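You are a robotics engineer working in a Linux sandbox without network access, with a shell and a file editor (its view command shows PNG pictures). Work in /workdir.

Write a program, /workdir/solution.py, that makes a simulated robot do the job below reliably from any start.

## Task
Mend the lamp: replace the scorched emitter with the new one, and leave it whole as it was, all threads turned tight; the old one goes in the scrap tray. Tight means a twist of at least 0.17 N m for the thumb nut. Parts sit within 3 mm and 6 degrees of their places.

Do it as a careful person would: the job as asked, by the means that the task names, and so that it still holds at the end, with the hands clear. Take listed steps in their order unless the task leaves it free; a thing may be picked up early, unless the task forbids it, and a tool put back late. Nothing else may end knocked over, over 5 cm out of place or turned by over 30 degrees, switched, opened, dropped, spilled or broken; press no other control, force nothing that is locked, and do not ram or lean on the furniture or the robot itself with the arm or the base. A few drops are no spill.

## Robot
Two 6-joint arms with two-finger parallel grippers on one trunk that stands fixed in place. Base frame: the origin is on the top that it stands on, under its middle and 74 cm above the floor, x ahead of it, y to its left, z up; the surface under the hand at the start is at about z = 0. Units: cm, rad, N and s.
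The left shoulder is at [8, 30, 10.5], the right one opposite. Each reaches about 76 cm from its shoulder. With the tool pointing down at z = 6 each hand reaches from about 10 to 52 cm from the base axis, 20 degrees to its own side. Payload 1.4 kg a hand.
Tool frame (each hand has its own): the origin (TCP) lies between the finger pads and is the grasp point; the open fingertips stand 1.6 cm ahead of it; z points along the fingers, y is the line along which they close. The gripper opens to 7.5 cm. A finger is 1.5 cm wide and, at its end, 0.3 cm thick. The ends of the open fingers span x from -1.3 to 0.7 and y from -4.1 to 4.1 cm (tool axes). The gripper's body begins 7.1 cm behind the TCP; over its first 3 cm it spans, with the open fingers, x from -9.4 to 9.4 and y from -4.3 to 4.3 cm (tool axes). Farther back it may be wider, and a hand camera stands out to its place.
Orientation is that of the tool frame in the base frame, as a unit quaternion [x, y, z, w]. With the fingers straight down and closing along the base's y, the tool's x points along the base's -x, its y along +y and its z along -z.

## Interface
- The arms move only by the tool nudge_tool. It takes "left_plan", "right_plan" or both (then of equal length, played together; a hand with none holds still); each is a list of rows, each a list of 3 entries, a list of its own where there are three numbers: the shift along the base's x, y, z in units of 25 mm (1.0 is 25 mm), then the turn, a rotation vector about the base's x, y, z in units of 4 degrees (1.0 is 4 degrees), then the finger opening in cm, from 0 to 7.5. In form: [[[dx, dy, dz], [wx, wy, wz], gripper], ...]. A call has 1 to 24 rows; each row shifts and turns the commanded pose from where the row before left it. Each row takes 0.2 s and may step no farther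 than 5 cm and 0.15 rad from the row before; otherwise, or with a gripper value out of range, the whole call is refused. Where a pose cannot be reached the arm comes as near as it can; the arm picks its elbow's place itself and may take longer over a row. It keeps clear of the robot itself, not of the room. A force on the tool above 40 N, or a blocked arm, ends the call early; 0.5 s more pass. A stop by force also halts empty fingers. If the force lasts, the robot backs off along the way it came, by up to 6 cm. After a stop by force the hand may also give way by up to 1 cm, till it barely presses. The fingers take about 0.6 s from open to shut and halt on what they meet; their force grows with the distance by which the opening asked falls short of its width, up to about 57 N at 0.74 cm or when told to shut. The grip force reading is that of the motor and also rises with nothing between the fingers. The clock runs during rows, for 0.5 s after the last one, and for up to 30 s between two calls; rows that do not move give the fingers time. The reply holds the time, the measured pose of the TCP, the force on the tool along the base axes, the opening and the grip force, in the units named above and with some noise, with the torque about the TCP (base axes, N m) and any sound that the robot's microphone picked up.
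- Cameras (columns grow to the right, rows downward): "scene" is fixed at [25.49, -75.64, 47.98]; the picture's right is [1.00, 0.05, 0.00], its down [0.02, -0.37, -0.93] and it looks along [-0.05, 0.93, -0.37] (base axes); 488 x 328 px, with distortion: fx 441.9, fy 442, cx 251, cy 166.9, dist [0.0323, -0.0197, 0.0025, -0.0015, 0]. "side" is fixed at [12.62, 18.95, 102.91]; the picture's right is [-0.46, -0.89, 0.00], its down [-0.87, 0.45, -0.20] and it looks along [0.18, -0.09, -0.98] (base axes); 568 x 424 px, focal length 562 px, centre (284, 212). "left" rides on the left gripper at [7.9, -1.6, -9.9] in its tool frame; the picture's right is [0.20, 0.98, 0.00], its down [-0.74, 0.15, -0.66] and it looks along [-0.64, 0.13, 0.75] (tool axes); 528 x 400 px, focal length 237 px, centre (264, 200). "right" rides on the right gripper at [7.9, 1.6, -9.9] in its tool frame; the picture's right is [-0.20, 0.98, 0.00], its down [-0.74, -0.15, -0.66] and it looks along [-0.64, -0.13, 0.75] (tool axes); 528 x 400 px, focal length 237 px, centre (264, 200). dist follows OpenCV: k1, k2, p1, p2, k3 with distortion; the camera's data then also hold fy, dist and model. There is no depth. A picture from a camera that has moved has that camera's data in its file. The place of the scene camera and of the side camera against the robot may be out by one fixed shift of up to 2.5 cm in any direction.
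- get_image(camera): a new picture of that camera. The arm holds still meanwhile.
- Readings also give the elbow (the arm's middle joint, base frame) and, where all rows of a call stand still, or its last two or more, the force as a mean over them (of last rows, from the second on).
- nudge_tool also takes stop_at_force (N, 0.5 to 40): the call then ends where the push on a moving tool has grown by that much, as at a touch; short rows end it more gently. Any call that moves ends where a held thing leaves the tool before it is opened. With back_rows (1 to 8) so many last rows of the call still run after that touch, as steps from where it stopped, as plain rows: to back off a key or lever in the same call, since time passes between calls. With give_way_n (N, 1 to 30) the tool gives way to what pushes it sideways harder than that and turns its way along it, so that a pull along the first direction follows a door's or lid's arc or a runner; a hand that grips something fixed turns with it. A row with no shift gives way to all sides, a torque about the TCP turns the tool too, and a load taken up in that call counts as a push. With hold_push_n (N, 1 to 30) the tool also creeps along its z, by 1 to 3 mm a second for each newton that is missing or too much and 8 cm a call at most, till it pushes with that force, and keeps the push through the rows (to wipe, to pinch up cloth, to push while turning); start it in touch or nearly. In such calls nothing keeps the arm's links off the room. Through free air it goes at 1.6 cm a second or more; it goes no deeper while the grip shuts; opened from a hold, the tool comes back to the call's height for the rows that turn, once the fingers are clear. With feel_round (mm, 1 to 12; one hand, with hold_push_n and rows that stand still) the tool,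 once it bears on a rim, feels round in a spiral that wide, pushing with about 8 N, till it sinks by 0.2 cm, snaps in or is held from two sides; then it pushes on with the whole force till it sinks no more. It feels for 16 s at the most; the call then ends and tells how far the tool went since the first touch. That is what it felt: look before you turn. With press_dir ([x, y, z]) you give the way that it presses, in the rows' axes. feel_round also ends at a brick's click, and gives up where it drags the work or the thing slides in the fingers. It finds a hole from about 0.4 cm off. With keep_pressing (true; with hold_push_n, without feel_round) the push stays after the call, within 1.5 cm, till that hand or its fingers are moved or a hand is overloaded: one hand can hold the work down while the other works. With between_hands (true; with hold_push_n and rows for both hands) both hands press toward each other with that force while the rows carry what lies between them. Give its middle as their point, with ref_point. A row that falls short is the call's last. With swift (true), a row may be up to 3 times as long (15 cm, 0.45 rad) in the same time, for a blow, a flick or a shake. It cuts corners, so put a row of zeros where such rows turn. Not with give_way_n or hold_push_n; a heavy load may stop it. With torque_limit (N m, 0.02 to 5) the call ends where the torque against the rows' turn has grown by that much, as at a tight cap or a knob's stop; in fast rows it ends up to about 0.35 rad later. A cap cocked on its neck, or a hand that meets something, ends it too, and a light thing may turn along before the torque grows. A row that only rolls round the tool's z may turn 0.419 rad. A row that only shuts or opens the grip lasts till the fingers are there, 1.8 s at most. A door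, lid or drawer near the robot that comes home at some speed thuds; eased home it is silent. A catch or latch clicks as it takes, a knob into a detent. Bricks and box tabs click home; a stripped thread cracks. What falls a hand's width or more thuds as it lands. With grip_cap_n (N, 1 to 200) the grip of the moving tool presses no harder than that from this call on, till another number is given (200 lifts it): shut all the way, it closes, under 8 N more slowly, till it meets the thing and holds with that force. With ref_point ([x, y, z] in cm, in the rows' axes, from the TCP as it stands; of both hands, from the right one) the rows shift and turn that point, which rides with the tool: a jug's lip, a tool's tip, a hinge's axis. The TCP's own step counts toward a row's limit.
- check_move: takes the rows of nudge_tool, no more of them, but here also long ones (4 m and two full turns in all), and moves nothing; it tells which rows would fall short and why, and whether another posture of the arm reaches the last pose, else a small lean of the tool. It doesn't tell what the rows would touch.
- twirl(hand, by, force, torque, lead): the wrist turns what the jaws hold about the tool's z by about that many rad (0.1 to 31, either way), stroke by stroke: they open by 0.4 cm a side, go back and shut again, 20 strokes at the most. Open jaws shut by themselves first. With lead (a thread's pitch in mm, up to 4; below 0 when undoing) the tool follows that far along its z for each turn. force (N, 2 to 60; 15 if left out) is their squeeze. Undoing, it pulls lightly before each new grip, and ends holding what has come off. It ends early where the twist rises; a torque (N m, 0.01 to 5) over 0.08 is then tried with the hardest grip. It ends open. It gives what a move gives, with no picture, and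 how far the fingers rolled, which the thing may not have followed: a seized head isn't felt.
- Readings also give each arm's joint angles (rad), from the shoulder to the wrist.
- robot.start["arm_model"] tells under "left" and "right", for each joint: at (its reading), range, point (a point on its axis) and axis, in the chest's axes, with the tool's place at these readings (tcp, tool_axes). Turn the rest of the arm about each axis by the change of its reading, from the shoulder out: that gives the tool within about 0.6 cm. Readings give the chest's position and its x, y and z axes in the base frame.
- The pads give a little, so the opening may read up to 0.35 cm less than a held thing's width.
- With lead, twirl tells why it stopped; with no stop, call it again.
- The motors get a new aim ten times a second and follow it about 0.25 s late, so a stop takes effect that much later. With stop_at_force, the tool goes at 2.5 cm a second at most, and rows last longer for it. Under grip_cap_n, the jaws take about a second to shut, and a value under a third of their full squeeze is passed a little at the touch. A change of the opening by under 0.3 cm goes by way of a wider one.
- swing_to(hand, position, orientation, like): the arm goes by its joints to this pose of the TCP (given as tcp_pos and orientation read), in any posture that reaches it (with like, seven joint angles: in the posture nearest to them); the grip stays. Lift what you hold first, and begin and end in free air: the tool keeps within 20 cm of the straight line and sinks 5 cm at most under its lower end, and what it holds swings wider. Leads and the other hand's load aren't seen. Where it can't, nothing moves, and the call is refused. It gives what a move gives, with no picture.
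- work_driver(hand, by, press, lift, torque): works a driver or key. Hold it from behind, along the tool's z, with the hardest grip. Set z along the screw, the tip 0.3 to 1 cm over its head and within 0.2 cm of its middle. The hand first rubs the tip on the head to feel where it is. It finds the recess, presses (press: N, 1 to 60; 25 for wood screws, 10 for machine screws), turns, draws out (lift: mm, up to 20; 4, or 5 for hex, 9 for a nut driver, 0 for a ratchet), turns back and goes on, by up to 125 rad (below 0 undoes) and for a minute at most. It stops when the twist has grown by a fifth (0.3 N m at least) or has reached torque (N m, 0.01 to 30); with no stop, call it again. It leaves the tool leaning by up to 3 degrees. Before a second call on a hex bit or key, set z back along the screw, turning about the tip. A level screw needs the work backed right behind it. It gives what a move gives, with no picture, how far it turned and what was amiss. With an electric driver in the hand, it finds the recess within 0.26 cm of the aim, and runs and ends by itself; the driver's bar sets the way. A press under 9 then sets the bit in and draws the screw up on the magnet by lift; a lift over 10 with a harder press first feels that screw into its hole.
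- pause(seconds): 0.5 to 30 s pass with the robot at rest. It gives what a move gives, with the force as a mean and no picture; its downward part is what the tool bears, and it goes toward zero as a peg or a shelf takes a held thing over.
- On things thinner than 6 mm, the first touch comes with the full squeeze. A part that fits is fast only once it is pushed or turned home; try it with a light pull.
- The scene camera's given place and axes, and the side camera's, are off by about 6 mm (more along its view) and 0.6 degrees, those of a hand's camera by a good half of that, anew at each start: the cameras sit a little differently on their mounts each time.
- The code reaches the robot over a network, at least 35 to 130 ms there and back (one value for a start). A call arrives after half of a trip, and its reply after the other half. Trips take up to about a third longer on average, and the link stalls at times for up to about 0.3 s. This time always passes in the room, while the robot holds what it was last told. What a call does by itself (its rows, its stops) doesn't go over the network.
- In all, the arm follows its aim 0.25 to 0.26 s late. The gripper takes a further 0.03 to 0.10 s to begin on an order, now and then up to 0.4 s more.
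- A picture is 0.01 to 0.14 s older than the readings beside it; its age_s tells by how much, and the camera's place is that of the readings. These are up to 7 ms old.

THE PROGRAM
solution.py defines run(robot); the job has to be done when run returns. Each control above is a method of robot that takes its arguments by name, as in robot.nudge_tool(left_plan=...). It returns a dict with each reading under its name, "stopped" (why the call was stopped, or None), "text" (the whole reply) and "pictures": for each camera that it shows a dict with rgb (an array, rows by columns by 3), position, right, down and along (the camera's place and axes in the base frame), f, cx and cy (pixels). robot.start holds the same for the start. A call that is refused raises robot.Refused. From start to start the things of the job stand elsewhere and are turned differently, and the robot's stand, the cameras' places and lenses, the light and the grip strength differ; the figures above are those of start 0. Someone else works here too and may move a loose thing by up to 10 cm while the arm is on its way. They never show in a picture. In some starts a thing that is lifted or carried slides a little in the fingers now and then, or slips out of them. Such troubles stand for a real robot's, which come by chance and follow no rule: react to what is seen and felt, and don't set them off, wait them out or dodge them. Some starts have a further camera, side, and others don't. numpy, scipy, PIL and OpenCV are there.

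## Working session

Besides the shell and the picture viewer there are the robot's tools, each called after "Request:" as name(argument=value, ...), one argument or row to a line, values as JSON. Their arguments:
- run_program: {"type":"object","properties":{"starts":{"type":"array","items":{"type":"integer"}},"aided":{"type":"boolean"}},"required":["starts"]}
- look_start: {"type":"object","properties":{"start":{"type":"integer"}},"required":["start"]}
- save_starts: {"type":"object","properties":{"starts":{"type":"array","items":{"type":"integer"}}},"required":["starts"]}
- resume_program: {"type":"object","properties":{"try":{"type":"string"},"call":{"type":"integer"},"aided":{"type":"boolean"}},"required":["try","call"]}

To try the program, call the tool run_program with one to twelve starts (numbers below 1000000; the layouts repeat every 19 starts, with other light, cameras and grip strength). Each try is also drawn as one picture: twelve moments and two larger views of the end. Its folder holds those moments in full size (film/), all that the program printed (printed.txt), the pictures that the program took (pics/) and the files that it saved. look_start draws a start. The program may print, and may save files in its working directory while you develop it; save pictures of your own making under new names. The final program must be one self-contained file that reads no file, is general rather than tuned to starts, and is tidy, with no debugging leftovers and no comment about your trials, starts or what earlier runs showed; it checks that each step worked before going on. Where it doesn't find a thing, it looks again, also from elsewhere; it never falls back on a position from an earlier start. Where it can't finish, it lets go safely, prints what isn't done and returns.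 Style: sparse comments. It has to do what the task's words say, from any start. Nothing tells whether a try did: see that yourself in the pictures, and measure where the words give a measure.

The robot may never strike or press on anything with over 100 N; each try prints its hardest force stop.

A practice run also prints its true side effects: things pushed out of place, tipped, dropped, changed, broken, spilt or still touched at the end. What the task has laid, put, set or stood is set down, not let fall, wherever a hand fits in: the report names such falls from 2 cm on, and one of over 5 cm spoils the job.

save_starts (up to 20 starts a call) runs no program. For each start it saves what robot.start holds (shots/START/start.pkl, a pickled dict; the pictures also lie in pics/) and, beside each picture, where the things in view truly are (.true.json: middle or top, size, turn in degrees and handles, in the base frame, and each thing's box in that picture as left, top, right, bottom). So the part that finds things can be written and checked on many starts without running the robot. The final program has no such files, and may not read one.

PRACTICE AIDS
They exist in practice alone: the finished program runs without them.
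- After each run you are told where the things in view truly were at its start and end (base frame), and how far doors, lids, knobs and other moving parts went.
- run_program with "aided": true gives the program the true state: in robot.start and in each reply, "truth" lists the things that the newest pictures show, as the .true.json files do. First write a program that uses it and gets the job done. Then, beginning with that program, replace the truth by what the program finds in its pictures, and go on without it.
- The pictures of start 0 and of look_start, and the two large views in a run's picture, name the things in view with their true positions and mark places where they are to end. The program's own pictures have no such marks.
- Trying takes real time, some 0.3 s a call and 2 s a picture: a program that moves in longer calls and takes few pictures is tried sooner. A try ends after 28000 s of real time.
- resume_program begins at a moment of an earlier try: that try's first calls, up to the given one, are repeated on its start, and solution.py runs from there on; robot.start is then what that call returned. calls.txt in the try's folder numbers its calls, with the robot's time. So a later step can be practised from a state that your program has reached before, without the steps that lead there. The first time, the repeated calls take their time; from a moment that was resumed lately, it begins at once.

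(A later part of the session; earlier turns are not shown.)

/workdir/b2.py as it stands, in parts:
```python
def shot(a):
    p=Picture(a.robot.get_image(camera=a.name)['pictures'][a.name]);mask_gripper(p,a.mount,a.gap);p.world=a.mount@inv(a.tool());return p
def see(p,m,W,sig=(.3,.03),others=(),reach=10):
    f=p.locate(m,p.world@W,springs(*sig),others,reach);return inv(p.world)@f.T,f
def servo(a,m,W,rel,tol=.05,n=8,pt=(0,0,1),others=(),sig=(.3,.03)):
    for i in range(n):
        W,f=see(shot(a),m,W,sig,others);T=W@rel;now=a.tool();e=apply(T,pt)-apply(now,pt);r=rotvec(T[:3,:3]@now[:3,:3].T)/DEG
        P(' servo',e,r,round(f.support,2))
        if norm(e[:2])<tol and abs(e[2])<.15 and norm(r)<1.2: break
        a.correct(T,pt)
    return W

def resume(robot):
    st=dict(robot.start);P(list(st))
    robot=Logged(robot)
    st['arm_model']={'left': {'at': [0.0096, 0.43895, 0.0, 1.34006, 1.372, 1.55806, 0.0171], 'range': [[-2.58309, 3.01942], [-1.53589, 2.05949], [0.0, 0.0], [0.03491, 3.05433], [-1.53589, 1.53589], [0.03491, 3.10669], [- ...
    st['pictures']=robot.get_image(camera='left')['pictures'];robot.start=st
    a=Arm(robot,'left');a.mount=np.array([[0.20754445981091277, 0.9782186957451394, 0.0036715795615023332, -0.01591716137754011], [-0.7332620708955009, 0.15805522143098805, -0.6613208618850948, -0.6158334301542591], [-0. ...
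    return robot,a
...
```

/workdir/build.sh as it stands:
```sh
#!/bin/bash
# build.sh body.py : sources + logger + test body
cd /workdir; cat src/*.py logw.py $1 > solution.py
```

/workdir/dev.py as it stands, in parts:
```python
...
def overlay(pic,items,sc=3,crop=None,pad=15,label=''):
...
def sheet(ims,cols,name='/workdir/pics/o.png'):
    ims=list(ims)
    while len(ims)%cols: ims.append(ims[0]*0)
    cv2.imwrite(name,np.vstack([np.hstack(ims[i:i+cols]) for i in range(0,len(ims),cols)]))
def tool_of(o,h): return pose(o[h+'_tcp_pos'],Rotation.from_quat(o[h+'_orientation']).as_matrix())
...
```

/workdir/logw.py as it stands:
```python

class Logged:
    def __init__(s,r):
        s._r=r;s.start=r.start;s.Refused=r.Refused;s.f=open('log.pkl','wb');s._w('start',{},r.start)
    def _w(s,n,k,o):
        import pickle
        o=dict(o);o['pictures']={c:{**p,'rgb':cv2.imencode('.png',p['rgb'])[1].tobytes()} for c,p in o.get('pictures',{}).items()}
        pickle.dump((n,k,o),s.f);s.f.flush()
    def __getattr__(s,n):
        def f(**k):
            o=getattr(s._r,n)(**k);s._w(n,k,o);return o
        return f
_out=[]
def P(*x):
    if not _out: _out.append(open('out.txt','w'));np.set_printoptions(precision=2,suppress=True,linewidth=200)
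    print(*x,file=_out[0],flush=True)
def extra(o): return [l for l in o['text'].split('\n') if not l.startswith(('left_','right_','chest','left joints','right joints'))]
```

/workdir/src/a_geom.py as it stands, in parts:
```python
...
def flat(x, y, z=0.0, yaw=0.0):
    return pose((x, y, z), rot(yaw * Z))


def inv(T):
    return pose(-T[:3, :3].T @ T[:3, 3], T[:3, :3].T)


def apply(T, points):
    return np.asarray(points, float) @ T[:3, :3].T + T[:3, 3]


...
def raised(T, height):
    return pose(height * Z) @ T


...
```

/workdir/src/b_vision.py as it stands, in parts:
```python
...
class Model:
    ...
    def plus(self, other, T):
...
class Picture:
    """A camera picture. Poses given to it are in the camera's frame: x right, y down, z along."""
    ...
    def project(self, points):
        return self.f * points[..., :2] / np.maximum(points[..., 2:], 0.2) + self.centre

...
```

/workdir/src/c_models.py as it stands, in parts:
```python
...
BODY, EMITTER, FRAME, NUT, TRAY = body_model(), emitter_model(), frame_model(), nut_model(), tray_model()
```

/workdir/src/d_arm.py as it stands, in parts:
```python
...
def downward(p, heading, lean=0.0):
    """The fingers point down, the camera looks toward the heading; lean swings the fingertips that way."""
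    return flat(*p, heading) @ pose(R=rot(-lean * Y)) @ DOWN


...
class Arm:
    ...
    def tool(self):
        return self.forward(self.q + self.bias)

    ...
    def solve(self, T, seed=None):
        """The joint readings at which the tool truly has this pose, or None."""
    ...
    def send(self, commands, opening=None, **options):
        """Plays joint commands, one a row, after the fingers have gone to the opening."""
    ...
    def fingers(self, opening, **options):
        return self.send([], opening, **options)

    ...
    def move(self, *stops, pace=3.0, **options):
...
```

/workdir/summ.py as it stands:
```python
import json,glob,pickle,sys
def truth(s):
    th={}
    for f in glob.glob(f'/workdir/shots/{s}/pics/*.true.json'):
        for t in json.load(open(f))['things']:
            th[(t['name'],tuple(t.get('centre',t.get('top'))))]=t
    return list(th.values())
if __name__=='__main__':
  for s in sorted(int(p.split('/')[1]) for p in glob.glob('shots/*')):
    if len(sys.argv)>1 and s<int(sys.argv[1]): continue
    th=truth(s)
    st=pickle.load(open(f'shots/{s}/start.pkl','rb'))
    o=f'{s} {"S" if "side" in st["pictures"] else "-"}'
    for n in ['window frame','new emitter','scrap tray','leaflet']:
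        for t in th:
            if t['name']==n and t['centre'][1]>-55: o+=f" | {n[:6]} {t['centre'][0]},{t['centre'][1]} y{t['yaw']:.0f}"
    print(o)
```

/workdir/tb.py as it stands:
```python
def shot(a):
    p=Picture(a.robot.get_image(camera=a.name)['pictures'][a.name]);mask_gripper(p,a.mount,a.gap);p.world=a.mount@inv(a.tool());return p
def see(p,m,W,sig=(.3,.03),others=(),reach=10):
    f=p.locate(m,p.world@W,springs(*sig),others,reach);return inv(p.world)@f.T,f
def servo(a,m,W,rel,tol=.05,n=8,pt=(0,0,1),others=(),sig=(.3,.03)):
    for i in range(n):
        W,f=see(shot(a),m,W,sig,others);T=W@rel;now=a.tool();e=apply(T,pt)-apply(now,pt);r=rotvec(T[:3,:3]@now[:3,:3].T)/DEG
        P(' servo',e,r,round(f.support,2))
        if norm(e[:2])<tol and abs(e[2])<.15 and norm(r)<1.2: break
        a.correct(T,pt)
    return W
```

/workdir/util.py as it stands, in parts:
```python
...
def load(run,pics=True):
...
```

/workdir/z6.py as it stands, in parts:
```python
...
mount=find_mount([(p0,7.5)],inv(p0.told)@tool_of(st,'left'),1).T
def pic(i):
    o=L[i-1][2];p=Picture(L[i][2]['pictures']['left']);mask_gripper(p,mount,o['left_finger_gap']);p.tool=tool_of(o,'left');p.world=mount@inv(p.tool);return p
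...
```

```bash
cd /workdir; cat runs/020*/out.txt | cut -c1-100 | tail -n +2 | grep -v "servo\|^\[\[\|lag\|  end" | head -24;  echo; grep lag runs/020*/out.txt | cut -c1-170 | awk 'NR%3==0 || !/\[\]$/' | head -40; tail -3 runs/020*/out.txt
```

```text
[18.8, 25.8, 0.8]
at [-0.24 -0.02  0.08  0.    0.    0.  ]
grip t 1037.5 [18.91 25.46  1.83] 2.27 [1.4, 1.6, 5.1] [([33.8, 22.9, 7.9], -100.0, 0), ([18.8, 25.8
H [-0.3  -0.01  0.17 -0.01  0.01  0.  ] 0.7397367164670684
lift t 1039.5 [18.73 25.6  11.94] 2.27 [0.5, -0.1, -2.2] [([33.8, 22.9, 7.9], -100.0, 0), ([18.5, 25
  err [-0.12  0.2   1.55] [ 2.3   2.07 -0.71] 0.69 0.76 [-2.8, 1.9, -2.1] [([33.8, 22.9, 7.9], -100.
  err [-0.12 -0.19  0.64] [-0.3  -0.13 -0.37] 0.65 0.8 [4.0, -0.6, 1.1] [([33.8, 22.9, 7.9], -100.0,
  err [0.06 0.13 0.55] [ 1.33 -0.51  0.06] 0.67 0.8 [-1.6, 0.2, -1.5] [([33.8, 22.9, 7.9], -100.0, 0
  err [-0.01 -0.07  0.22] [-0.67 -0.07 -0.03] 0.72 0.8 [-0.4, 0.4, -0.2] [([33.8, 22.9, 7.9], -100.0
  err [ 0.05 -0.01  0.2 ] [-0.4  -0.13 -0.04] 0.76 0.81 [1.6, -0.5, 0.1] [([33.8, 22.9, 7.9], -100.0
  err [ 0.03 -0.02  0.22] [-0.52 -0.25 -0.05] 0.74 0.81 [2.1, -0.5, 0.2] [([33.8, 22.9, 7.9], -100.0
sink
  err [ 0.03 -0.07  0.04] [-0.61  0.34  0.03] 0.79 0.79 [2.4, 0.8, 3.0] [([33.8, 22.9, 7.9], -100.0,
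0 nut [ 0.03 -3.41  7.78] 0.75
1 nut [ 0.04 -3.41  7.75] 0.65
2 nut [ 0.04 -3.41  7.7 ] 0.68
3 nut [ 0.04 -3.41  7.66] 0.67
4 nut [ 0.04 -3.41  7.61] 0.7
5 nut [ 0.05 -3.41  7.55] 0.61
6 nut [ 0.04 -3.41  7.5 ] 0.68
7 nut [ 0.03 -3.41  7.45] 0.71
8 nut [ 0.04 -3.41  7.41] 0.69
9 nut [ 0.04 -3.41  7.36] 0.68
10 nut [ 0.04 -3.41  7.32] 0.72

lag 0.042 1158.2 1.01 [0.3, 0.38, 0.08] [(6.7, -90.0, 0), (7.9, -100.0, 0), (8.0, -8.0, 0)] []
lag 0.036 1162.0 0.77 [0.15, 0.08, 0.11] [(6.7, -90.0, 0), (7.9, -100.0, 0), (8.0, -22.0, 0)] []
lag 0.034 1165.7 0.53 [0.1, 0.05, 0.11] [(6.7, -90.0, 0), (7.9, -100.0, 0), (8.0, -35.0, 0)] []
lag 0.035 1169.5 0.29 [0.09, -0.04, 0.08] [(6.7, -90.0, 0), (7.9, -100.0, 0), (8.0, -49.0, 0)] []
lag 0.036 1173.2 0.05 [0.18, 0.09, 0.17] [(6.7, -90.0, 0), (7.9, -100.0, 0), (8.0, -63.0, 0)] []
lag 0.035 1177.0 -0.19 [0.0, -0.18, 0.19] [(6.7, -90.0, 0), (7.9, -100.0, 0), (8.0, -77.0, 0)] []
lag 0.037 1180.8 -0.43 [-0.09, 0.01, 0.16] [(6.7, -90.0, 0), (7.9, -100.0, 0), (8.0, -91.0, 0)] []
lag 0.039 1184.5 -0.67 [-0.16, -0.03, 0.21] [(6.7, -90.0, 0), (7.9, -100.0, 0), (8.0, -104.0, 0)] []
lag 0.045 1188.2 -0.91 [-0.04, -0.25, 0.28] [(6.7, -90.0, 0), (7.9, -100.0, 0), (7.9, -117.0, 0)] []
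lag 0.055 1192.0 -1.15 [-0.03, -0.25, 0.32] [(6.7, -90.0, 0), (7.9, -100.0, 0), (7.9, -130.0, 0)] []
lag 0.075 1195.9 -1.39 [-0.03, -0.22, 0.45] [(6.7, -90.0, 0), (7.9, -100.0, 0), (7.9, -143.0, 0)] []
lag 0.064 1194.7 -1.31 [-0.1, -0.02, 0.37] [(6.7, -90.0, 0), (7.9, -100.0, 0), (7.9, -139.0, 0)] []
lag 0.075 1195.9 -1.39 [-0.03, -0.22, 0.45] [(6.7, -90.0, 0), (7.9, -100.0, 0), (7.9, -143.0, 0)] []
lag 0.079 1197.1 -1.47 [-0.06, -0.17, 0.55] [(6.7, -90.0, 0), (7.9, -100.0, 0), (7.9, -147.0, 0)] []
```

```bash
cd /workdir; tail -1 runs/020*/calls.txt; cat > body.py <<'E'
def run(robot):
    robot,a=resume(robot);a.opening=1.7;n='left'
    W=flat(33.8,19.5);M=BODY.plus(FRAME,flat(0,0,6.2)).plus(NUT,flat(0,3.4,7.2)).plus(NUT,flat(0,-3.4,7.2))
    W,f=see(shot(a),M,W,(1,.1),reach=20);P(f.support)
    def start(y):
        nonlocal S,R,h
        S=W@flat(0,y);R=inv(S)@a.tool();h=0
    S=R=h=0
    def go(d):
        nonlocal h
        h+=d;q=a.solve(S@flat(0,0,0,h)@R,a.q);a.send([q,q,q]);lag=(a.q[5]-q[5])
        P(f'{h:.2f} lag {lag:.3f}',a.reply[n+'_torque'][2],[(t['centre'][2],t['yaw'],t['tilt']) for t in a.reply['truth'] if t['name'] in('thumb nut','window frame')],extra(a.reply)[1:])
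    def to(y):
        a.send([a.q]);a.move(raised(a.tool(),2.5),W@downward((0,y,11.2),0),opening=3.6);V=servo(a,M,W,downward((-.1,y,11.2),0),.1)
        a.move(V@downward((-.1,y,9.05),0),pace=1);a.fingers(1.4);return V
    start(-3.4)
    for k in range(8): go(-.06)
    W=to(3.4);start(3.4);P('nut0')
    for k in range(18): go(-.06)
    W=to(-3.4);start(-3.4);P('nut1')
    for k in range(8): go(-.06)
    a.send([a.q]);start(-3.4)
    for k in range(14): go(.07)
E
cat tb.py r106.py body.py > b2.py; ./build.sh b2.py
```

```text
744 1197.1 s nudge_tool
```

Request:
resume_program(
  try="020_start106",
  call=744,
  aided=true,
)

```text
start 106: the program ran to its end; ended at 1280 s after 68 calls; force stops 0; side effects: lamp nut1 is still touched; picture: runs/021_start106/film.png
truly, at the start (base frame, cm): new emitter middle [39.0, 28.8, 0.6], turned 58.0 degrees; window frame middle [33.8, 19.5, 6.7], turned -90.0 degrees; thumb nut middle [33.8, 22.9, 7.9], turned -90.0 degrees; thumb nut middle [33.8, 16.1, 7.9], turned -90.0 degrees; scorched emitter middle [33.8, 19.5, 5.6], turned -90.0 degrees; lamp scrap top [34.8, -9.5, 0.4], turned -90.0 degrees; dosing tip middle [40.8, -35.3, 2.6], turned -90.0 degrees; dosing tip middle [40.8, -39.5, 2.6], turned -90.0 degrees; check valve middle [30.8, -34.5, 1.5], turned -90.0 degrees; tip board middle [40.8, -39.5, 0.9], turned -90.0 degrees; check valve middle [31.4, -39.5, 1.5], turned -90.0 degrees; dosing tip middle [40.8, -43.7, 2.6], turned -90.0 degrees; check valve middle [30.8, -44.5, 1.5], turned -90.0 degrees; scrap tray middle [34.8, -9.5, 1.5], turned -90.0 degrees; leaflet middle [64.6, 17.8, 13.3], turned -82.0 degrees; leaflet middle [62.7, -62.5, 13.3], turned -90.0 degrees
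truly, at the end (base frame, cm): new emitter middle [33.8, 19.5, 5.6], turned -90.0 degrees; window frame middle [33.7, 19.5, 6.7], turned -90.0 degrees; thumb nut middle [33.8, 22.9, 7.9], turned -105.0 degrees; thumb nut middle [33.8, 16.1, 7.9], turned -112.0 degrees; scorched emitter middle [30.3, 4.4, 0.6], turned -91.0 degrees; lamp scrap top [34.8, -9.5, 0.4], turned -90.0 degrees; dosing tip middle [40.8, -35.3, 2.6], turned -90.0 degrees; dosing tip middle [40.8, -39.5, 2.6], turned -90.0 degrees; check valve middle [30.8, -34.5, 1.5], turned -90.0 degrees; tip board middle [40.8, -39.5, 0.9], turned -90.0 degrees; check valve middle [31.4, -39.5, 1.5], turned -90.0 degrees; dosing tip middle [40.8, -43.7, 2.6], turned -90.0 degrees; check valve middle [30.8, -44.5, 1.5], turned -90.0 degrees; scrap tray middle [34.8, -9.5, 1.5], turned -90.0 degrees; leaflet middle [64.6, 17.8, 13.3], turned -82.0 degrees; leaflet middle [62.7, -62.5, 13.3], turned -90.0 degrees
```

```bash
cd /workdir; cat runs/021*/out.txt | cut -c1-130 | tail -n +2 | grep -v "servo"
```

```text
0.6651931554618367
-0.06 lag 0.050 0.29 [(6.7, -90.0, 0), (7.9, -100.0, 0), (7.9, -147.0, 0)] []
-0.12 lag 0.080 0.57 [(6.7, -90.0, 0), (7.9, -100.0, 0), (7.9, -149.0, 0)] []
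-0.18 lag 0.083 0.62 [(6.7, -90.0, 0), (7.9, -100.0, 0), (7.9, -152.0, 0)] []
-0.24 lag 0.082 0.7 [(6.7, -90.0, 0), (7.9, -100.0, 0), (7.9, -155.0, 0)] []
-0.30 lag 0.087 0.73 [(6.7, -90.0, 0), (7.9, -100.0, 0), (7.9, -158.0, 0)] []
-0.36 lag 0.096 0.72 [(6.7, -90.0, 0), (7.9, -100.0, 0), (7.9, -160.0, 0)] []
-0.42 lag 0.092 0.73 [(6.7, -90.0, 0), (7.9, -100.0, 0), (7.9, -161.0, 0)] []
-0.48 lag 0.081 0.68 [(6.7, -90.0, 0), (7.9, -100.0, 0), (7.9, -161.0, 0)] []
nut0
-0.06 lag 0.048 0.32 [(6.7, -90.0, 0), (7.9, -100.0, 0), (7.9, -161.0, 0)] []
-0.12 lag 0.079 0.63 [(6.7, -90.0, 0), (7.9, -100.0, 0), (7.9, -161.0, 0)] []
-0.18 lag 0.081 0.71 [(6.7, -90.0, 0), (7.9, -101.0, 0), (7.9, -161.0, 0)] []
-0.24 lag 0.082 0.63 [(6.7, -90.0, 0), (7.9, -101.0, 0), (7.9, -161.0, 0)] []
-0.30 lag 0.073 0.6 [(6.7, -90.0, 0), (7.9, -102.0, 0), (7.9, -161.0, 0)] []
-0.36 lag 0.062 0.51 [(6.7, -90.0, 0), (7.9, -102.0, 0), (7.9, -161.0, 0)] []
-0.42 lag 0.055 0.46 [(6.7, -90.0, 0), (7.9, -102.0, 0), (7.9, -161.0, 0)] []
-0.48 lag 0.042 0.33 [(6.7, -90.0, 0), (7.9, -103.0, 0), (7.9, -161.0, 0)] []
-0.54 lag 0.048 0.35 [(6.7, -90.0, 0), (7.9, -103.0, 0), (7.9, -161.0, 0)] []
-0.60 lag 0.065 0.52 [(6.7, -90.0, 0), (7.9, -103.0, 0), (7.9, -161.0, 0)] []
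-0.66 lag 0.080 0.67 [(6.7, -90.0, 0), (7.9, -103.0, 0), (7.9, -161.0, 0)] []
-0.72 lag 0.086 0.67 [(6.7, -90.0, 0), (7.9, -104.0, 0), (7.9, -161.0, 0)] []
-0.78 lag 0.081 0.65 [(6.7, -90.0, 0), (7.9, -104.0, 0), (7.9, -161.0, 0)] []
-0.84 lag 0.078 0.59 [(6.7, -90.0, 0), (7.9, -105.0, 0), (7.9, -161.0, 0)] []
-0.90 lag 0.070 0.56 [(6.7, -90.0, 0), (7.9, -105.0, 0), (7.9, -161.0, 0)] []
-0.96 lag 0.064 0.5 [(6.7, -90.0, 0), (7.9, -105.0, 0), (7.9, -161.0, 0)] []
-1.02 lag 0.055 0.42 [(6.7, -90.0, 0), (7.9, -105.0, 0), (7.9, -161.0, 0)] []
-1.08 lag 0.042 0.34 [(6.7, -90.0, 0), (7.9, -106.0, 0), (7.9, -161.0, 0)] []
nut1
-0.06 lag 0.048 0.33 [(6.7, -90.0, 0), (7.9, -105.0, 0), (7.9, -161.0, 0)] []
-0.12 lag 0.073 0.59 [(6.7, -90.0, 0), (7.9, -105.0, 0), (7.9, -162.0, 0)] []
-0.18 lag 0.077 0.63 [(6.7, -90.0, 0), (7.9, -105.0, 0), (7.9, -162.0, 0)] []
-0.24 lag 0.076 0.61 [(6.7, -90.0, 0), (7.9, -105.0, 0), (7.9, -163.0, 0)] []
-0.30 lag 0.071 0.56 [(6.7, -90.0, 0), (7.9, -105.0, 0), (7.9, -163.0, 0)] []
-0.36 lag 0.062 0.52 [(6.7, -90.0, 0), (7.9, -105.0, 0), (7.9, -163.0, 0)] []
-0.42 lag 0.056 0.46 [(6.7, -90.0, 0), (7.9, -105.0, 0), (7.9, -164.0, 0)] []
-0.48 lag 0.048 0.35 [(6.7, -90.0, 0), (7.9, -105.0, 0), (7.9, -164.0, 0)] []
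0.07 lag -0.057 -0.32 [(6.7, -90.0, 0), (7.9, -105.0, 0), (7.9, -164.0, 0)] []
0.14 lag -0.095 -0.65 [(6.7, -90.0, 0), (7.9, -105.0, 0), (7.9, -163.0, 0)] []
0.21 lag -0.085 -0.65 [(6.7, -90.0, 0), (7.9, -105.0, 0), (7.9, -158.0, 0)] []
0.28 lag -0.081 -0.58 [(6.7, -90.0, 0), (7.9, -105.0, 0), (7.9, -154.0, 0)] []
0.35 lag -0.073 -0.54 [(6.7, -90.0, 0), (7.9, -105.0, 0), (7.9, -150.0, 0)] []
0.42 lag -0.070 -0.46 [(6.7, -90.0, 0), (7.9, -105.0, 0), (7.9, -146.0, 0)] []
0.49 lag -0.067 -0.44 [(6.7, -90.0, 0), (7.9, -105.0, 0), (7.9, -142.0, 0)] []
0.56 lag -0.058 -0.34 [(6.7, -90.0, 0), (7.9, -105.0, 0), (7.9, -137.0, 0)] []
0.63 lag -0.059 -0.31 [(6.7, -90.0, 0), (7.9, -105.0, 0), (7.9, -133.0, 0)] []
0.70 lag -0.052 -0.3 [(6.7, -90.0, 0), (7.9, -105.0, 0), (7.9, -129.0, 0)] []
0.77 lag -0.045 -0.27 [(6.7, -90.0, 0), (7.9, -105.0, 0), (7.9, -124.0, 0)] []
0.84 lag -0.041 -0.22 [(6.7, -90.0, 0), (7.9, -105.0, 0), (7.9, -120.0, 0)] []
0.91 lag -0.044 -0.23 [(6.7, -90.0, 0), (7.9, -105.0, 0), (7.9, -116.0, 0)] []
0.98 lag -0.037 -0.2 [(6.7, -90.0, 0), (7.9, -105.0, 0), (7.9, -112.0, 0)] []
```

```bash
cd /workdir; cat > z9.py <<'E'
from dev import *
from summ import truth
R={}
for s in list(range(19))+list(range(100,120)):
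    st=pickle.load(open(f'shots/{s}/start.pkl','rb'))
    for h in ('left','right'):
        p=Picture(st['pictures'][h]);hsv=cv2.cvtColor(p.soft/255,cv2.COLOR_RGB2HSV)
        H,S,V=hsv[...,0],hsv[...,1],hsv[...,2];H=np.where(H>300,H-360,H)
        top=np.zeros(H.shape,bool);top[:170]=1
        for n,m in (('table',(abs(H-185)<35)&(S>.15)&top),('red',(abs(H)<14)&(S>.6)&(V>.15))):
            if m.sum()>600: R.setdefault(n,[]).append(np.percentile(np.c_[H[m],S[m],V[m]],[3,50,97],axis=0).T.ravel())
        m=(V>.6)&(S<.2)&~top
        if m.sum()>2000: R.setdefault('paper',[]).append(np.r_[np.median(p.soft[m],axis=0)/np.median(p.soft[m]),np.median(S[m])])
for n in R: print(n,len(R[n]));print(np.percentile(R[n],[0,50,100],axis=0).round(2))
from z6 import pic
for name,i,x,y in (('nut',8,255,178),('nutfar',8,140,160),('nuttable',58,452,38),('new',144,355,172),('newglare',113,410,50),('old',100,283,135),('old',125,250,185),('oldtable',135,245,135),('frame',83,270,110),('frame',96,125,85)):
    hsv=cv2.cvtColor(pic(i).soft/255,cv2.COLOR_RGB2HSV);print(name,hsv[y,x])
E
python3 z9.py
```

```text
table 78
[[164.39 168.86 172.4    0.17   0.33   0.38   0.22   0.33   0.43]
 [178.22 180.93 183.22   0.31   0.38   0.43   0.3    0.46   0.54]
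 [191.45 192.77 194.5    0.4    0.46   0.5    0.4    0.64   0.72]]
paper 72
[[0.95 0.99 0.88 0.03]
 [1.03 1.02 0.97 0.08]
 [1.1  1.07 1.03 0.17]]
red 33
[[-0.91  0.76  1.56  0.6   0.63  0.83  0.24  0.43  0.62]
 [ 1.64  2.51  3.53  0.61  0.76  0.88  0.3   0.56  0.72]
 [ 2.69  3.89  5.08  0.68  0.87  0.96  0.39  0.8   0.97]]
nut [39.289  0.646  0.284]
nutfar [30.361  0.825  0.077]
nuttable [185.648   0.387   0.414]
new [256.861   0.195   0.728]
newglare [184.14    0.386   0.544]
old [23.824  0.569  0.287]
old [28.816  0.157  0.12 ]
oldtable [21.35   0.308  0.234]
frame [62.593  0.072  0.466]
frame [46.18   0.071  0.873]
```

```bash
cd /workdir; cat > z10.py <<'E'
from z6 import *
L=load(15);ims=[]
ids=[i for i,(n,k,o) in enumerate(L) if n=='get_image']
for i in ids[2:4]:
    o=L[i-1][2];p=Picture(L[i][2]['pictures']['left']);w=mount@inv(tool_of(o,'left'))
    for c in ((26.3,36,.7),(25.5,26.3,.7)):
        c=p.project(apply(w,c)).round().astype(int);print(c);c=np.clip(c,30,p.size-30)
        ims.append(overlay(p,[],6,[c[0]-30,c[1]-30,c[0]+30,c[1]+30]))
sheet(ims,4)
E
python3 z10.py
```

```text
[343 226]
[364 151]
[344 226]
[365 150]
```

View /workdir/pics/o.png

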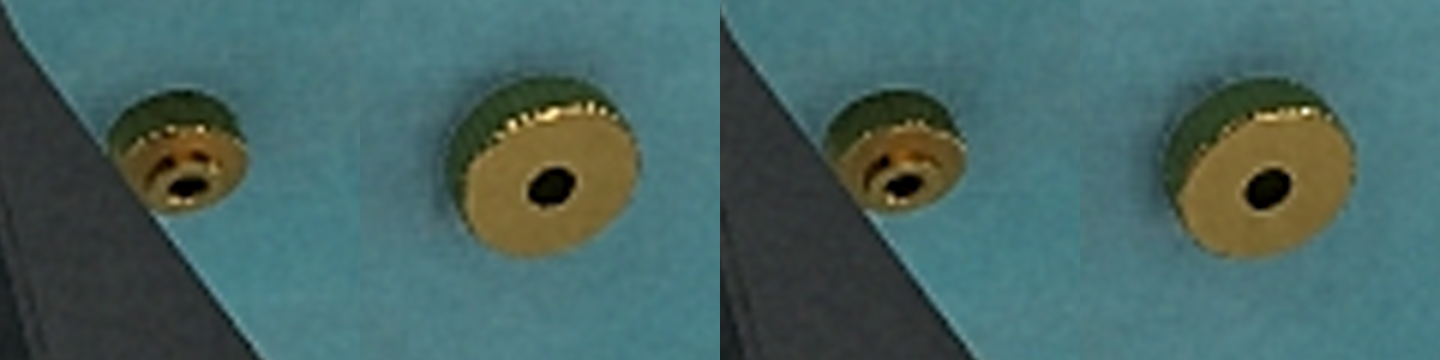

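```bash
cd /workdir && ls && cat src/a_geom.py src/b_vision.py
```

```text
an1.py
an2.py
b2.py
base.py
body.py
build.sh
dev.py
fing.pkl
kin.py
logw.py
mont.py
pics
r106.py
runs
shots
solution.py
src
start0
summ.py
tb.py
tile.py
util.py
z1.py
z10.py
z2.py
z3.py
z4.py
z5.py
z6.py
z7.py
z8.py
z9.py
"""Replaces the scorched emitter of the UV lamp. Lengths in cm, angles in rad, poses as 4x4 matrices."""
import itertools

import cv2
import numpy as np
from scipy.spatial import ConvexHull
from scipy.spatial.transform import Rotation

DEG = np.pi / 180
X, Y, Z = np.eye(3)


# ---------------------------------------------------------------- geometry

def rot(vector):
    return cv2.Rodrigues(np.asarray(vector, float))[0]


def rotvec(R):
    return Rotation.from_matrix(R).as_rotvec()


def pose(p=(0, 0, 0), R=np.eye(3)):
    T = np.eye(4)
    T[:3, :3], T[:3, 3] = R, p
    return T


def flat(x, y, z=0.0, yaw=0.0):
    return pose((x, y, z), rot(yaw * Z))


def inv(T):
    return pose(-T[:3, :3].T @ T[:3, 3], T[:3, :3].T)


def apply(T, points):
    return np.asarray(points, float) @ T[:3, :3].T + T[:3, 3]


def step(twist):
    return pose(twist[:3], rot(twist[3:]))


def twist_of(T):
    return np.r_[T[:3, 3], rotvec(T[:3, :3])]


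def raised(T, height):
    return pose(height * Z) @ T


def yaw_of(T):
    return np.arctan2(T[1, 0], T[0, 0])


def tilt_of(T):
    return np.arccos(np.clip(T[2, 2], -1, 1))


def wrap(angle):
    return (angle + np.pi) % (2 * np.pi) - np.pi


def unit(v):
    return v / np.maximum(np.linalg.norm(v, axis=-1, keepdims=True), 1e-9)


def norm(v):
    return np.linalg.norm(v, axis=-1)


def corners(low, high):
    return np.array(list(itertools.product(*zip(low, high))), float)


class Solid:
    """A convex body."""

    def __init__(self, points):
        self.points = np.asarray(points, float)
        planes = np.unique(ConvexHull(self.points).equations.round(6), axis=0)
        self.normals, self.offsets = planes[:, :3], planes[:, 3]

    def distance(self, points):
        return (points @ self.normals.T + self.offsets).max(axis=-1)

    def hides(self, eye, points, margin):
        a = points @ self.normals.T + self.offsets - margin
        b = eye @ self.normals.T + self.offsets - margin
        t = a / np.where(abs(a - b) < 1e-9, 1e-9, a - b)
        enter = np.where(a > 0, np.where(b > 0, 9, t), 0).max(axis=1)
        leave = np.where((b > 0) & (a <= 0), t, 1).min(axis=1)
        return enter < leave


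# ---------------------------------------------------------------- edge models

BLURS = (2.5, 1.4, 0.8, 0.55)


class Model:
    """Edges, round outlines and the solids that may hide them."""

    def __init__(self):
        self.edges = np.zeros((0, 7))  # point, tangent, weight
        self.rounds = np.zeros((0, 8))  # point on the axis, axis, signed radius, weight
        self.solids = []

    def line(self, a, b, n, weight=1.0):
        a, b = np.array(a, float), np.array(b, float)
        points = a + ((np.arange(n) + 0.7) / (n + 0.4))[:, None] * (b - a)
        self.edges = np.vstack([self.edges, np.c_[points, np.tile(np.r_[unit(b - a), weight], (n, 1))]])
        return self

    def rectangle(self, hx, hy, z, nx, ny, weight=1.0):
        for s in (-1, 1):
            self.line((-hx, s * hy, z), (hx, s * hy, z), nx, weight)
            self.line((s * hx, -hy, z), (s * hx, hy, z), ny, weight)
        return self

    def uprights(self, hx, hy, z0, z1, n, weight=1.0):
        for x, y in itertools.product((-hx, hx), (-hy, hy)):
            self.line((x, y, z0), (x, y, z1), n, weight)
        return self

    def circle(self, x, y, z, radius, n, weight=1.0):
        a = np.arange(n) * 2 * np.pi / n
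        c, s, one = np.cos(a), np.sin(a), np.ones(n)
        self.edges = np.vstack([self.edges, np.c_[x + radius * c, y + radius * s, z * one, -s, c, 0 * one, weight * one]])
        return self

    def block(self, hx, hy, z0, z1):
        self.solids.append(Solid(corners((-hx, -hy, z0), (hx, hy, z1))))
        return self

    def rod(self, a, b, radius, n, weight=1.0):
        a, b = np.array(a, float), np.array(b, float)
        axis = unit(b - a)
        points = a + ((np.arange(n) + 0.5) / max(n, 1))[:, None] * (b - a)
        for r in (-radius, radius):
            self.rounds = np.vstack([self.rounds, np.c_[points, np.tile(np.r_[axis, r, weight], (n, 1))]])
        u = unit(np.cross(axis, X))
        ring = radius * np.array([rot(axis * k * np.pi / 8) @ u for k in range(16)])
        self.solids.append(Solid(np.vstack([a + ring, b + ring])))
        return self

    def plus(self, other, T):
        both = Model()
        for kind in ('edges', 'rounds'):
            rows = getattr(other, kind).copy()
            rows[:, :3], rows[:, 3:6] = apply(T, rows[:, :3]), rows[:, 3:6] @ T[:3, :3].T
            setattr(both, kind, np.vstack([getattr(self, kind), rows]))
        both.solids = self.solids + [Solid(apply(T, s.points)) for s in other.solids]
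        return both

    def samples(self, eye):
        centre, axis, radius = self.rounds[:, :3], self.rounds[:, 3:6], self.rounds[:, 6:7]
        toward = eye - centre
        toward -= axis * (toward * axis).sum(axis=1, keepdims=True)
        sine = np.clip(abs(radius) / norm(toward)[:, None], 0, 0.9)
        rim = centre + abs(radius) * sine * unit(toward) + radius * np.sqrt(1 - sine ** 2) * np.cross(axis, unit(toward))
        return np.vstack([self.edges, np.c_[rim, axis, self.rounds[:, 7]]])


class Fit:
    def __init__(self, T, score=0.0, support=0.0, count=0, cov=np.eye(6)):
        self.T, self.score, self.support, self.count, self.cov = T, score, support, count, cov


class Picture:
    """A camera picture. Poses given to it are in the camera's frame: x right, y down, z along."""

    def __init__(self, data):
        self.rgb = np.asarray(data['rgb'], np.float32)
        self.f, self.centre = float(data['f']), np.array([data['cx'], data['cy']]) - 0.5
        if data.get('dist') is not None:
            K = np.array([[self.f, 0, self.centre[0]], [0, self.f, self.centre[1]], [0, 0, 1]])
            self.rgb = cv2.undistort(self.rgb, K, np.asarray(data['dist'], float))
        axes = np.array([data['right'], data['down'], data['along']], float).T
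        self.told = pose(data['position'], Rotation.from_matrix(axes).as_matrix())
        self.size = np.array(self.rgb.shape[1::-1])
        self.soft = cv2.GaussianBlur(self.rgb, (0, 0), 0.7)
        self.gx = cv2.Scharr(self.soft, -1, 1, 0, scale=1 / 32)
        self.gy = cv2.Scharr(self.soft, -1, 0, 1, scale=1 / 32)
        self.blind = np.zeros(self.rgb.shape[:2], np.uint8)
        self.rough = None

    def project(self, points):
        return self.f * points[..., :2] / np.maximum(points[..., 2:], 0.2) + self.centre

    def rays(self, pixels):
        pixels = np.asarray(pixels, float)
        return np.concatenate([(pixels - self.centre) / self.f, np.ones(pixels.shape[:-1] + (1,))], axis=-1)

    def open_to_view(self, points):
        uv = self.project(points)
        inside = (points[:, 2] > 1) & (uv > 2).all(axis=1) & (uv < self.size - 3).all(axis=1)
        at = np.clip(uv.round().astype(int), 0, self.size - 1)
        return inside & (self.blind[at[:, 1], at[:, 0]] == 0)

    def visible(self, model, T, others=()):
        eye = inv(T)[:3, 3]
        rows = model.samples(eye)
        points = apply(T, rows[:, :3])
        keep = self.open_to_view(points)
        for solid in model.solids:
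            keep &= ~solid.hides(eye, rows[:, :3], -0.004)
        for other, place in others:
            back = inv(place)
            for solid in other.solids:
                keep &= ~solid.hides(back[:3, 3], apply(back, points), 0.08)
        return rows, keep

    def normals(self, rows, T):
        uv = self.project(apply(T, rows[:, :3]))
        along = unit(self.project(apply(T, rows[:, :3] + 0.01 * rows[:, 3:6])) - uv)
        return uv, along[:, ::-1] * (1, -1)

    def strength(self, uv, normal, offsets):
        """How strong an edge that runs across each normal is, at these offsets along it."""
        along = normal[:, ::-1] * (-1, 1)
        gx = gy = 0
        for aside in (-1.0, 0.0, 1.0):
            at = ((uv + aside * along)[:, None] + offsets[None, :, None] * normal[:, None]).astype(np.float32)
            gx = gx + cv2.remap(self.gx, at, None, cv2.INTER_CUBIC) / 3
            gy = gy + cv2.remap(self.gy, at, None, cv2.INTER_CUBIC) / 3
        nx, ny = normal[:, 0, None, None], normal[:, 1, None, None]
        return norm(gx * nx + gy * ny), norm(gy * nx - gx * ny)

    def crossings(self, uv, normal, reach):
        """Offsets and merits of the best few edges near each sample."""
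        offsets = np.arange(-reach, reach + 0.01, 0.5)
        across, askew = self.strength(uv, normal, offsets)
        before, here, after = across[:, :-2], across[:, 1:-1], across[:, 2:]
        merit = edge_merit(here, askew[:, 1:-1]) * ((here > before) & (here >= after))
        where = offsets[1:-1] + 0.25 * (after - before) / np.maximum(2 * here - before - after, 1e-6) * (merit > 0)
        best = np.argsort(-merit, axis=1)[:, :4]
        return np.take_along_axis(where, best, 1), np.take_along_axis(merit, best, 1)

    def jacobian(self, rows, T, normal):
        points = apply(T, rows[:, :3])
        depth = points[:, 2:]
        slope = np.c_[normal, -(normal * points[:, :2]).sum(axis=1, keepdims=True) / depth] * self.f / depth
        slope = slope @ T[:3, :3]
        return np.c_[slope, np.cross(rows[:, :3], slope)]

    def scores(self, rows, poses):
        """A rough match of these edge samples for each of many poses, good to about two pixels."""
        if self.rough is None:
            self.rough = [2 * cv2.GaussianBlur(g, (0, 0), 1.3) for g in (self.gx, self.gy)]
        result = []
        for part in np.array_split(np.asarray(poses), 1 + len(poses) * len(rows) // 100000):
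            turned = part[:, :3, :3].transpose(0, 2, 1)
            points = rows[:, :3] @ turned + part[:, None, :3, 3]
            uv = self.project(points)
            along = unit(self.project(points + 0.01 * rows[:, 3:6] @ turned) - uv).astype(np.float32)
            gx, gy = (cv2.remap(g, uv.astype(np.float32), None, cv2.INTER_LINEAR) for g in self.rough)
            tx, ty = along[..., :1], along[..., 1:]
            result.append(edge_merit(norm(gx * ty - gy * tx), norm(gx * tx + gy * ty)) @ rows[:, 6])
        return np.concatenate(result) / rows[:, 6].sum()

    def refine(self, model, T, prior, stiffness, others=(), blurs=BLURS):
        return refine([(self, model, others)], T, prior, stiffness, blurs)

    def shifts(self, model, T, reach, others=(), count=3):
        """The model's best places within so many pixels, as poses."""
        rows, keep = self.visible(model, T, others)
        rows = rows[keep][::1 + keep.sum() // 300]
        if len(rows) < 8:
            return [T]
        uv, normal = self.normals(rows, T)
        span = int(1.5 * reach) + 1
        merit = edge_merit(*self.strength(uv, normal, np.arange(-span, span + 1.0))) * rows[:, 6:]
        grid = np.stack(np.meshgrid(*[np.arange(-reach, reach + 1)] * 2), axis=-1)
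        score = merit[np.arange(len(rows)), (grid @ normal.T).round().astype(int) + span].sum(axis=-1).astype(np.float32)
        score = score - cv2.GaussianBlur(score, (0, 0), 3)
        peaks = np.argwhere(score == cv2.dilate(score, np.ones((5, 5), np.uint8)))
        peaks = sorted(peaks, key=lambda p: -score[tuple(p)])[:count]
        middle = apply(T, rows[:, :3].mean(axis=0))
        moved = [unit(self.rays(self.project(middle) + grid[tuple(p)])) * norm(middle) for p in peaks]
        return [pose(m - middle) @ T for m in moved]

    def locate(self, model, prior, stiffness, others=(), reach=12, count=3):
        starts = [prior] + self.shifts(model, prior, reach, others, count)
        return max((self.refine(model, T, prior, stiffness, others) for T in starts), key=lambda fit: fit.score)


def refine(sights, T, prior, stiffness, blurs=BLURS):
    """Pulls models onto the edges of their pictures; stiffness is the inverse covariance about the prior pose."""
    for blur in blurs:
        found = []
        for picture, model, others in sights:
            rows, keep = picture.visible(model, T, others)
            if keep.sum() >= 8:
                start, normal = picture.normals(rows[keep], T)
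                found.append((picture, rows[keep], start, normal, *picture.crossings(start, normal, np.ceil(2 + 2 * blur))))
        if not found:
            return Fit(T)
        for _ in range(4):
            away = twist_of(inv(prior) @ T)
            H, pull, hits, total = stiffness.copy(), -stiffness @ away, 0.0, 0.0
            for picture, rows, start, normal, where, merit in found:
                miss = where - ((picture.project(apply(T, rows[:, :3])) - start) * normal).sum(axis=1, keepdims=True)
                belief = merit * np.exp(-0.5 * (miss / blur) ** 2)
                share = belief / (belief.sum(axis=1, keepdims=True) + 0.15) * rows[:, 6:] / blur ** 2
                J = picture.jacobian(rows, T, normal)
                H += J.T @ (J * share.sum(axis=1, keepdims=True))
                pull += J.T @ (share * miss).sum(axis=1)
                hits += (merit * np.exp(-0.5 * (miss / 0.7) ** 2)).max(axis=1) @ rows[:, 6]
                total += rows[:, 6].sum()
            T = T @ step(np.linalg.solve(H, pull))
    return Fit(T, hits - 0.3 * total - 0.25 * away @ stiffness @ away, hits / total, total, np.linalg.inv(H))


def edge_merit(across, askew):
    clean = np.maximum(across - 1.2 * askew - 1.0, 0)
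    return clean / (clean + 3.0)


def springs(shift, turn):
    return np.diag(1 / np.r_[np.broadcast_to(shift, 3), np.broadcast_to(turn, 3)] ** 2)
```

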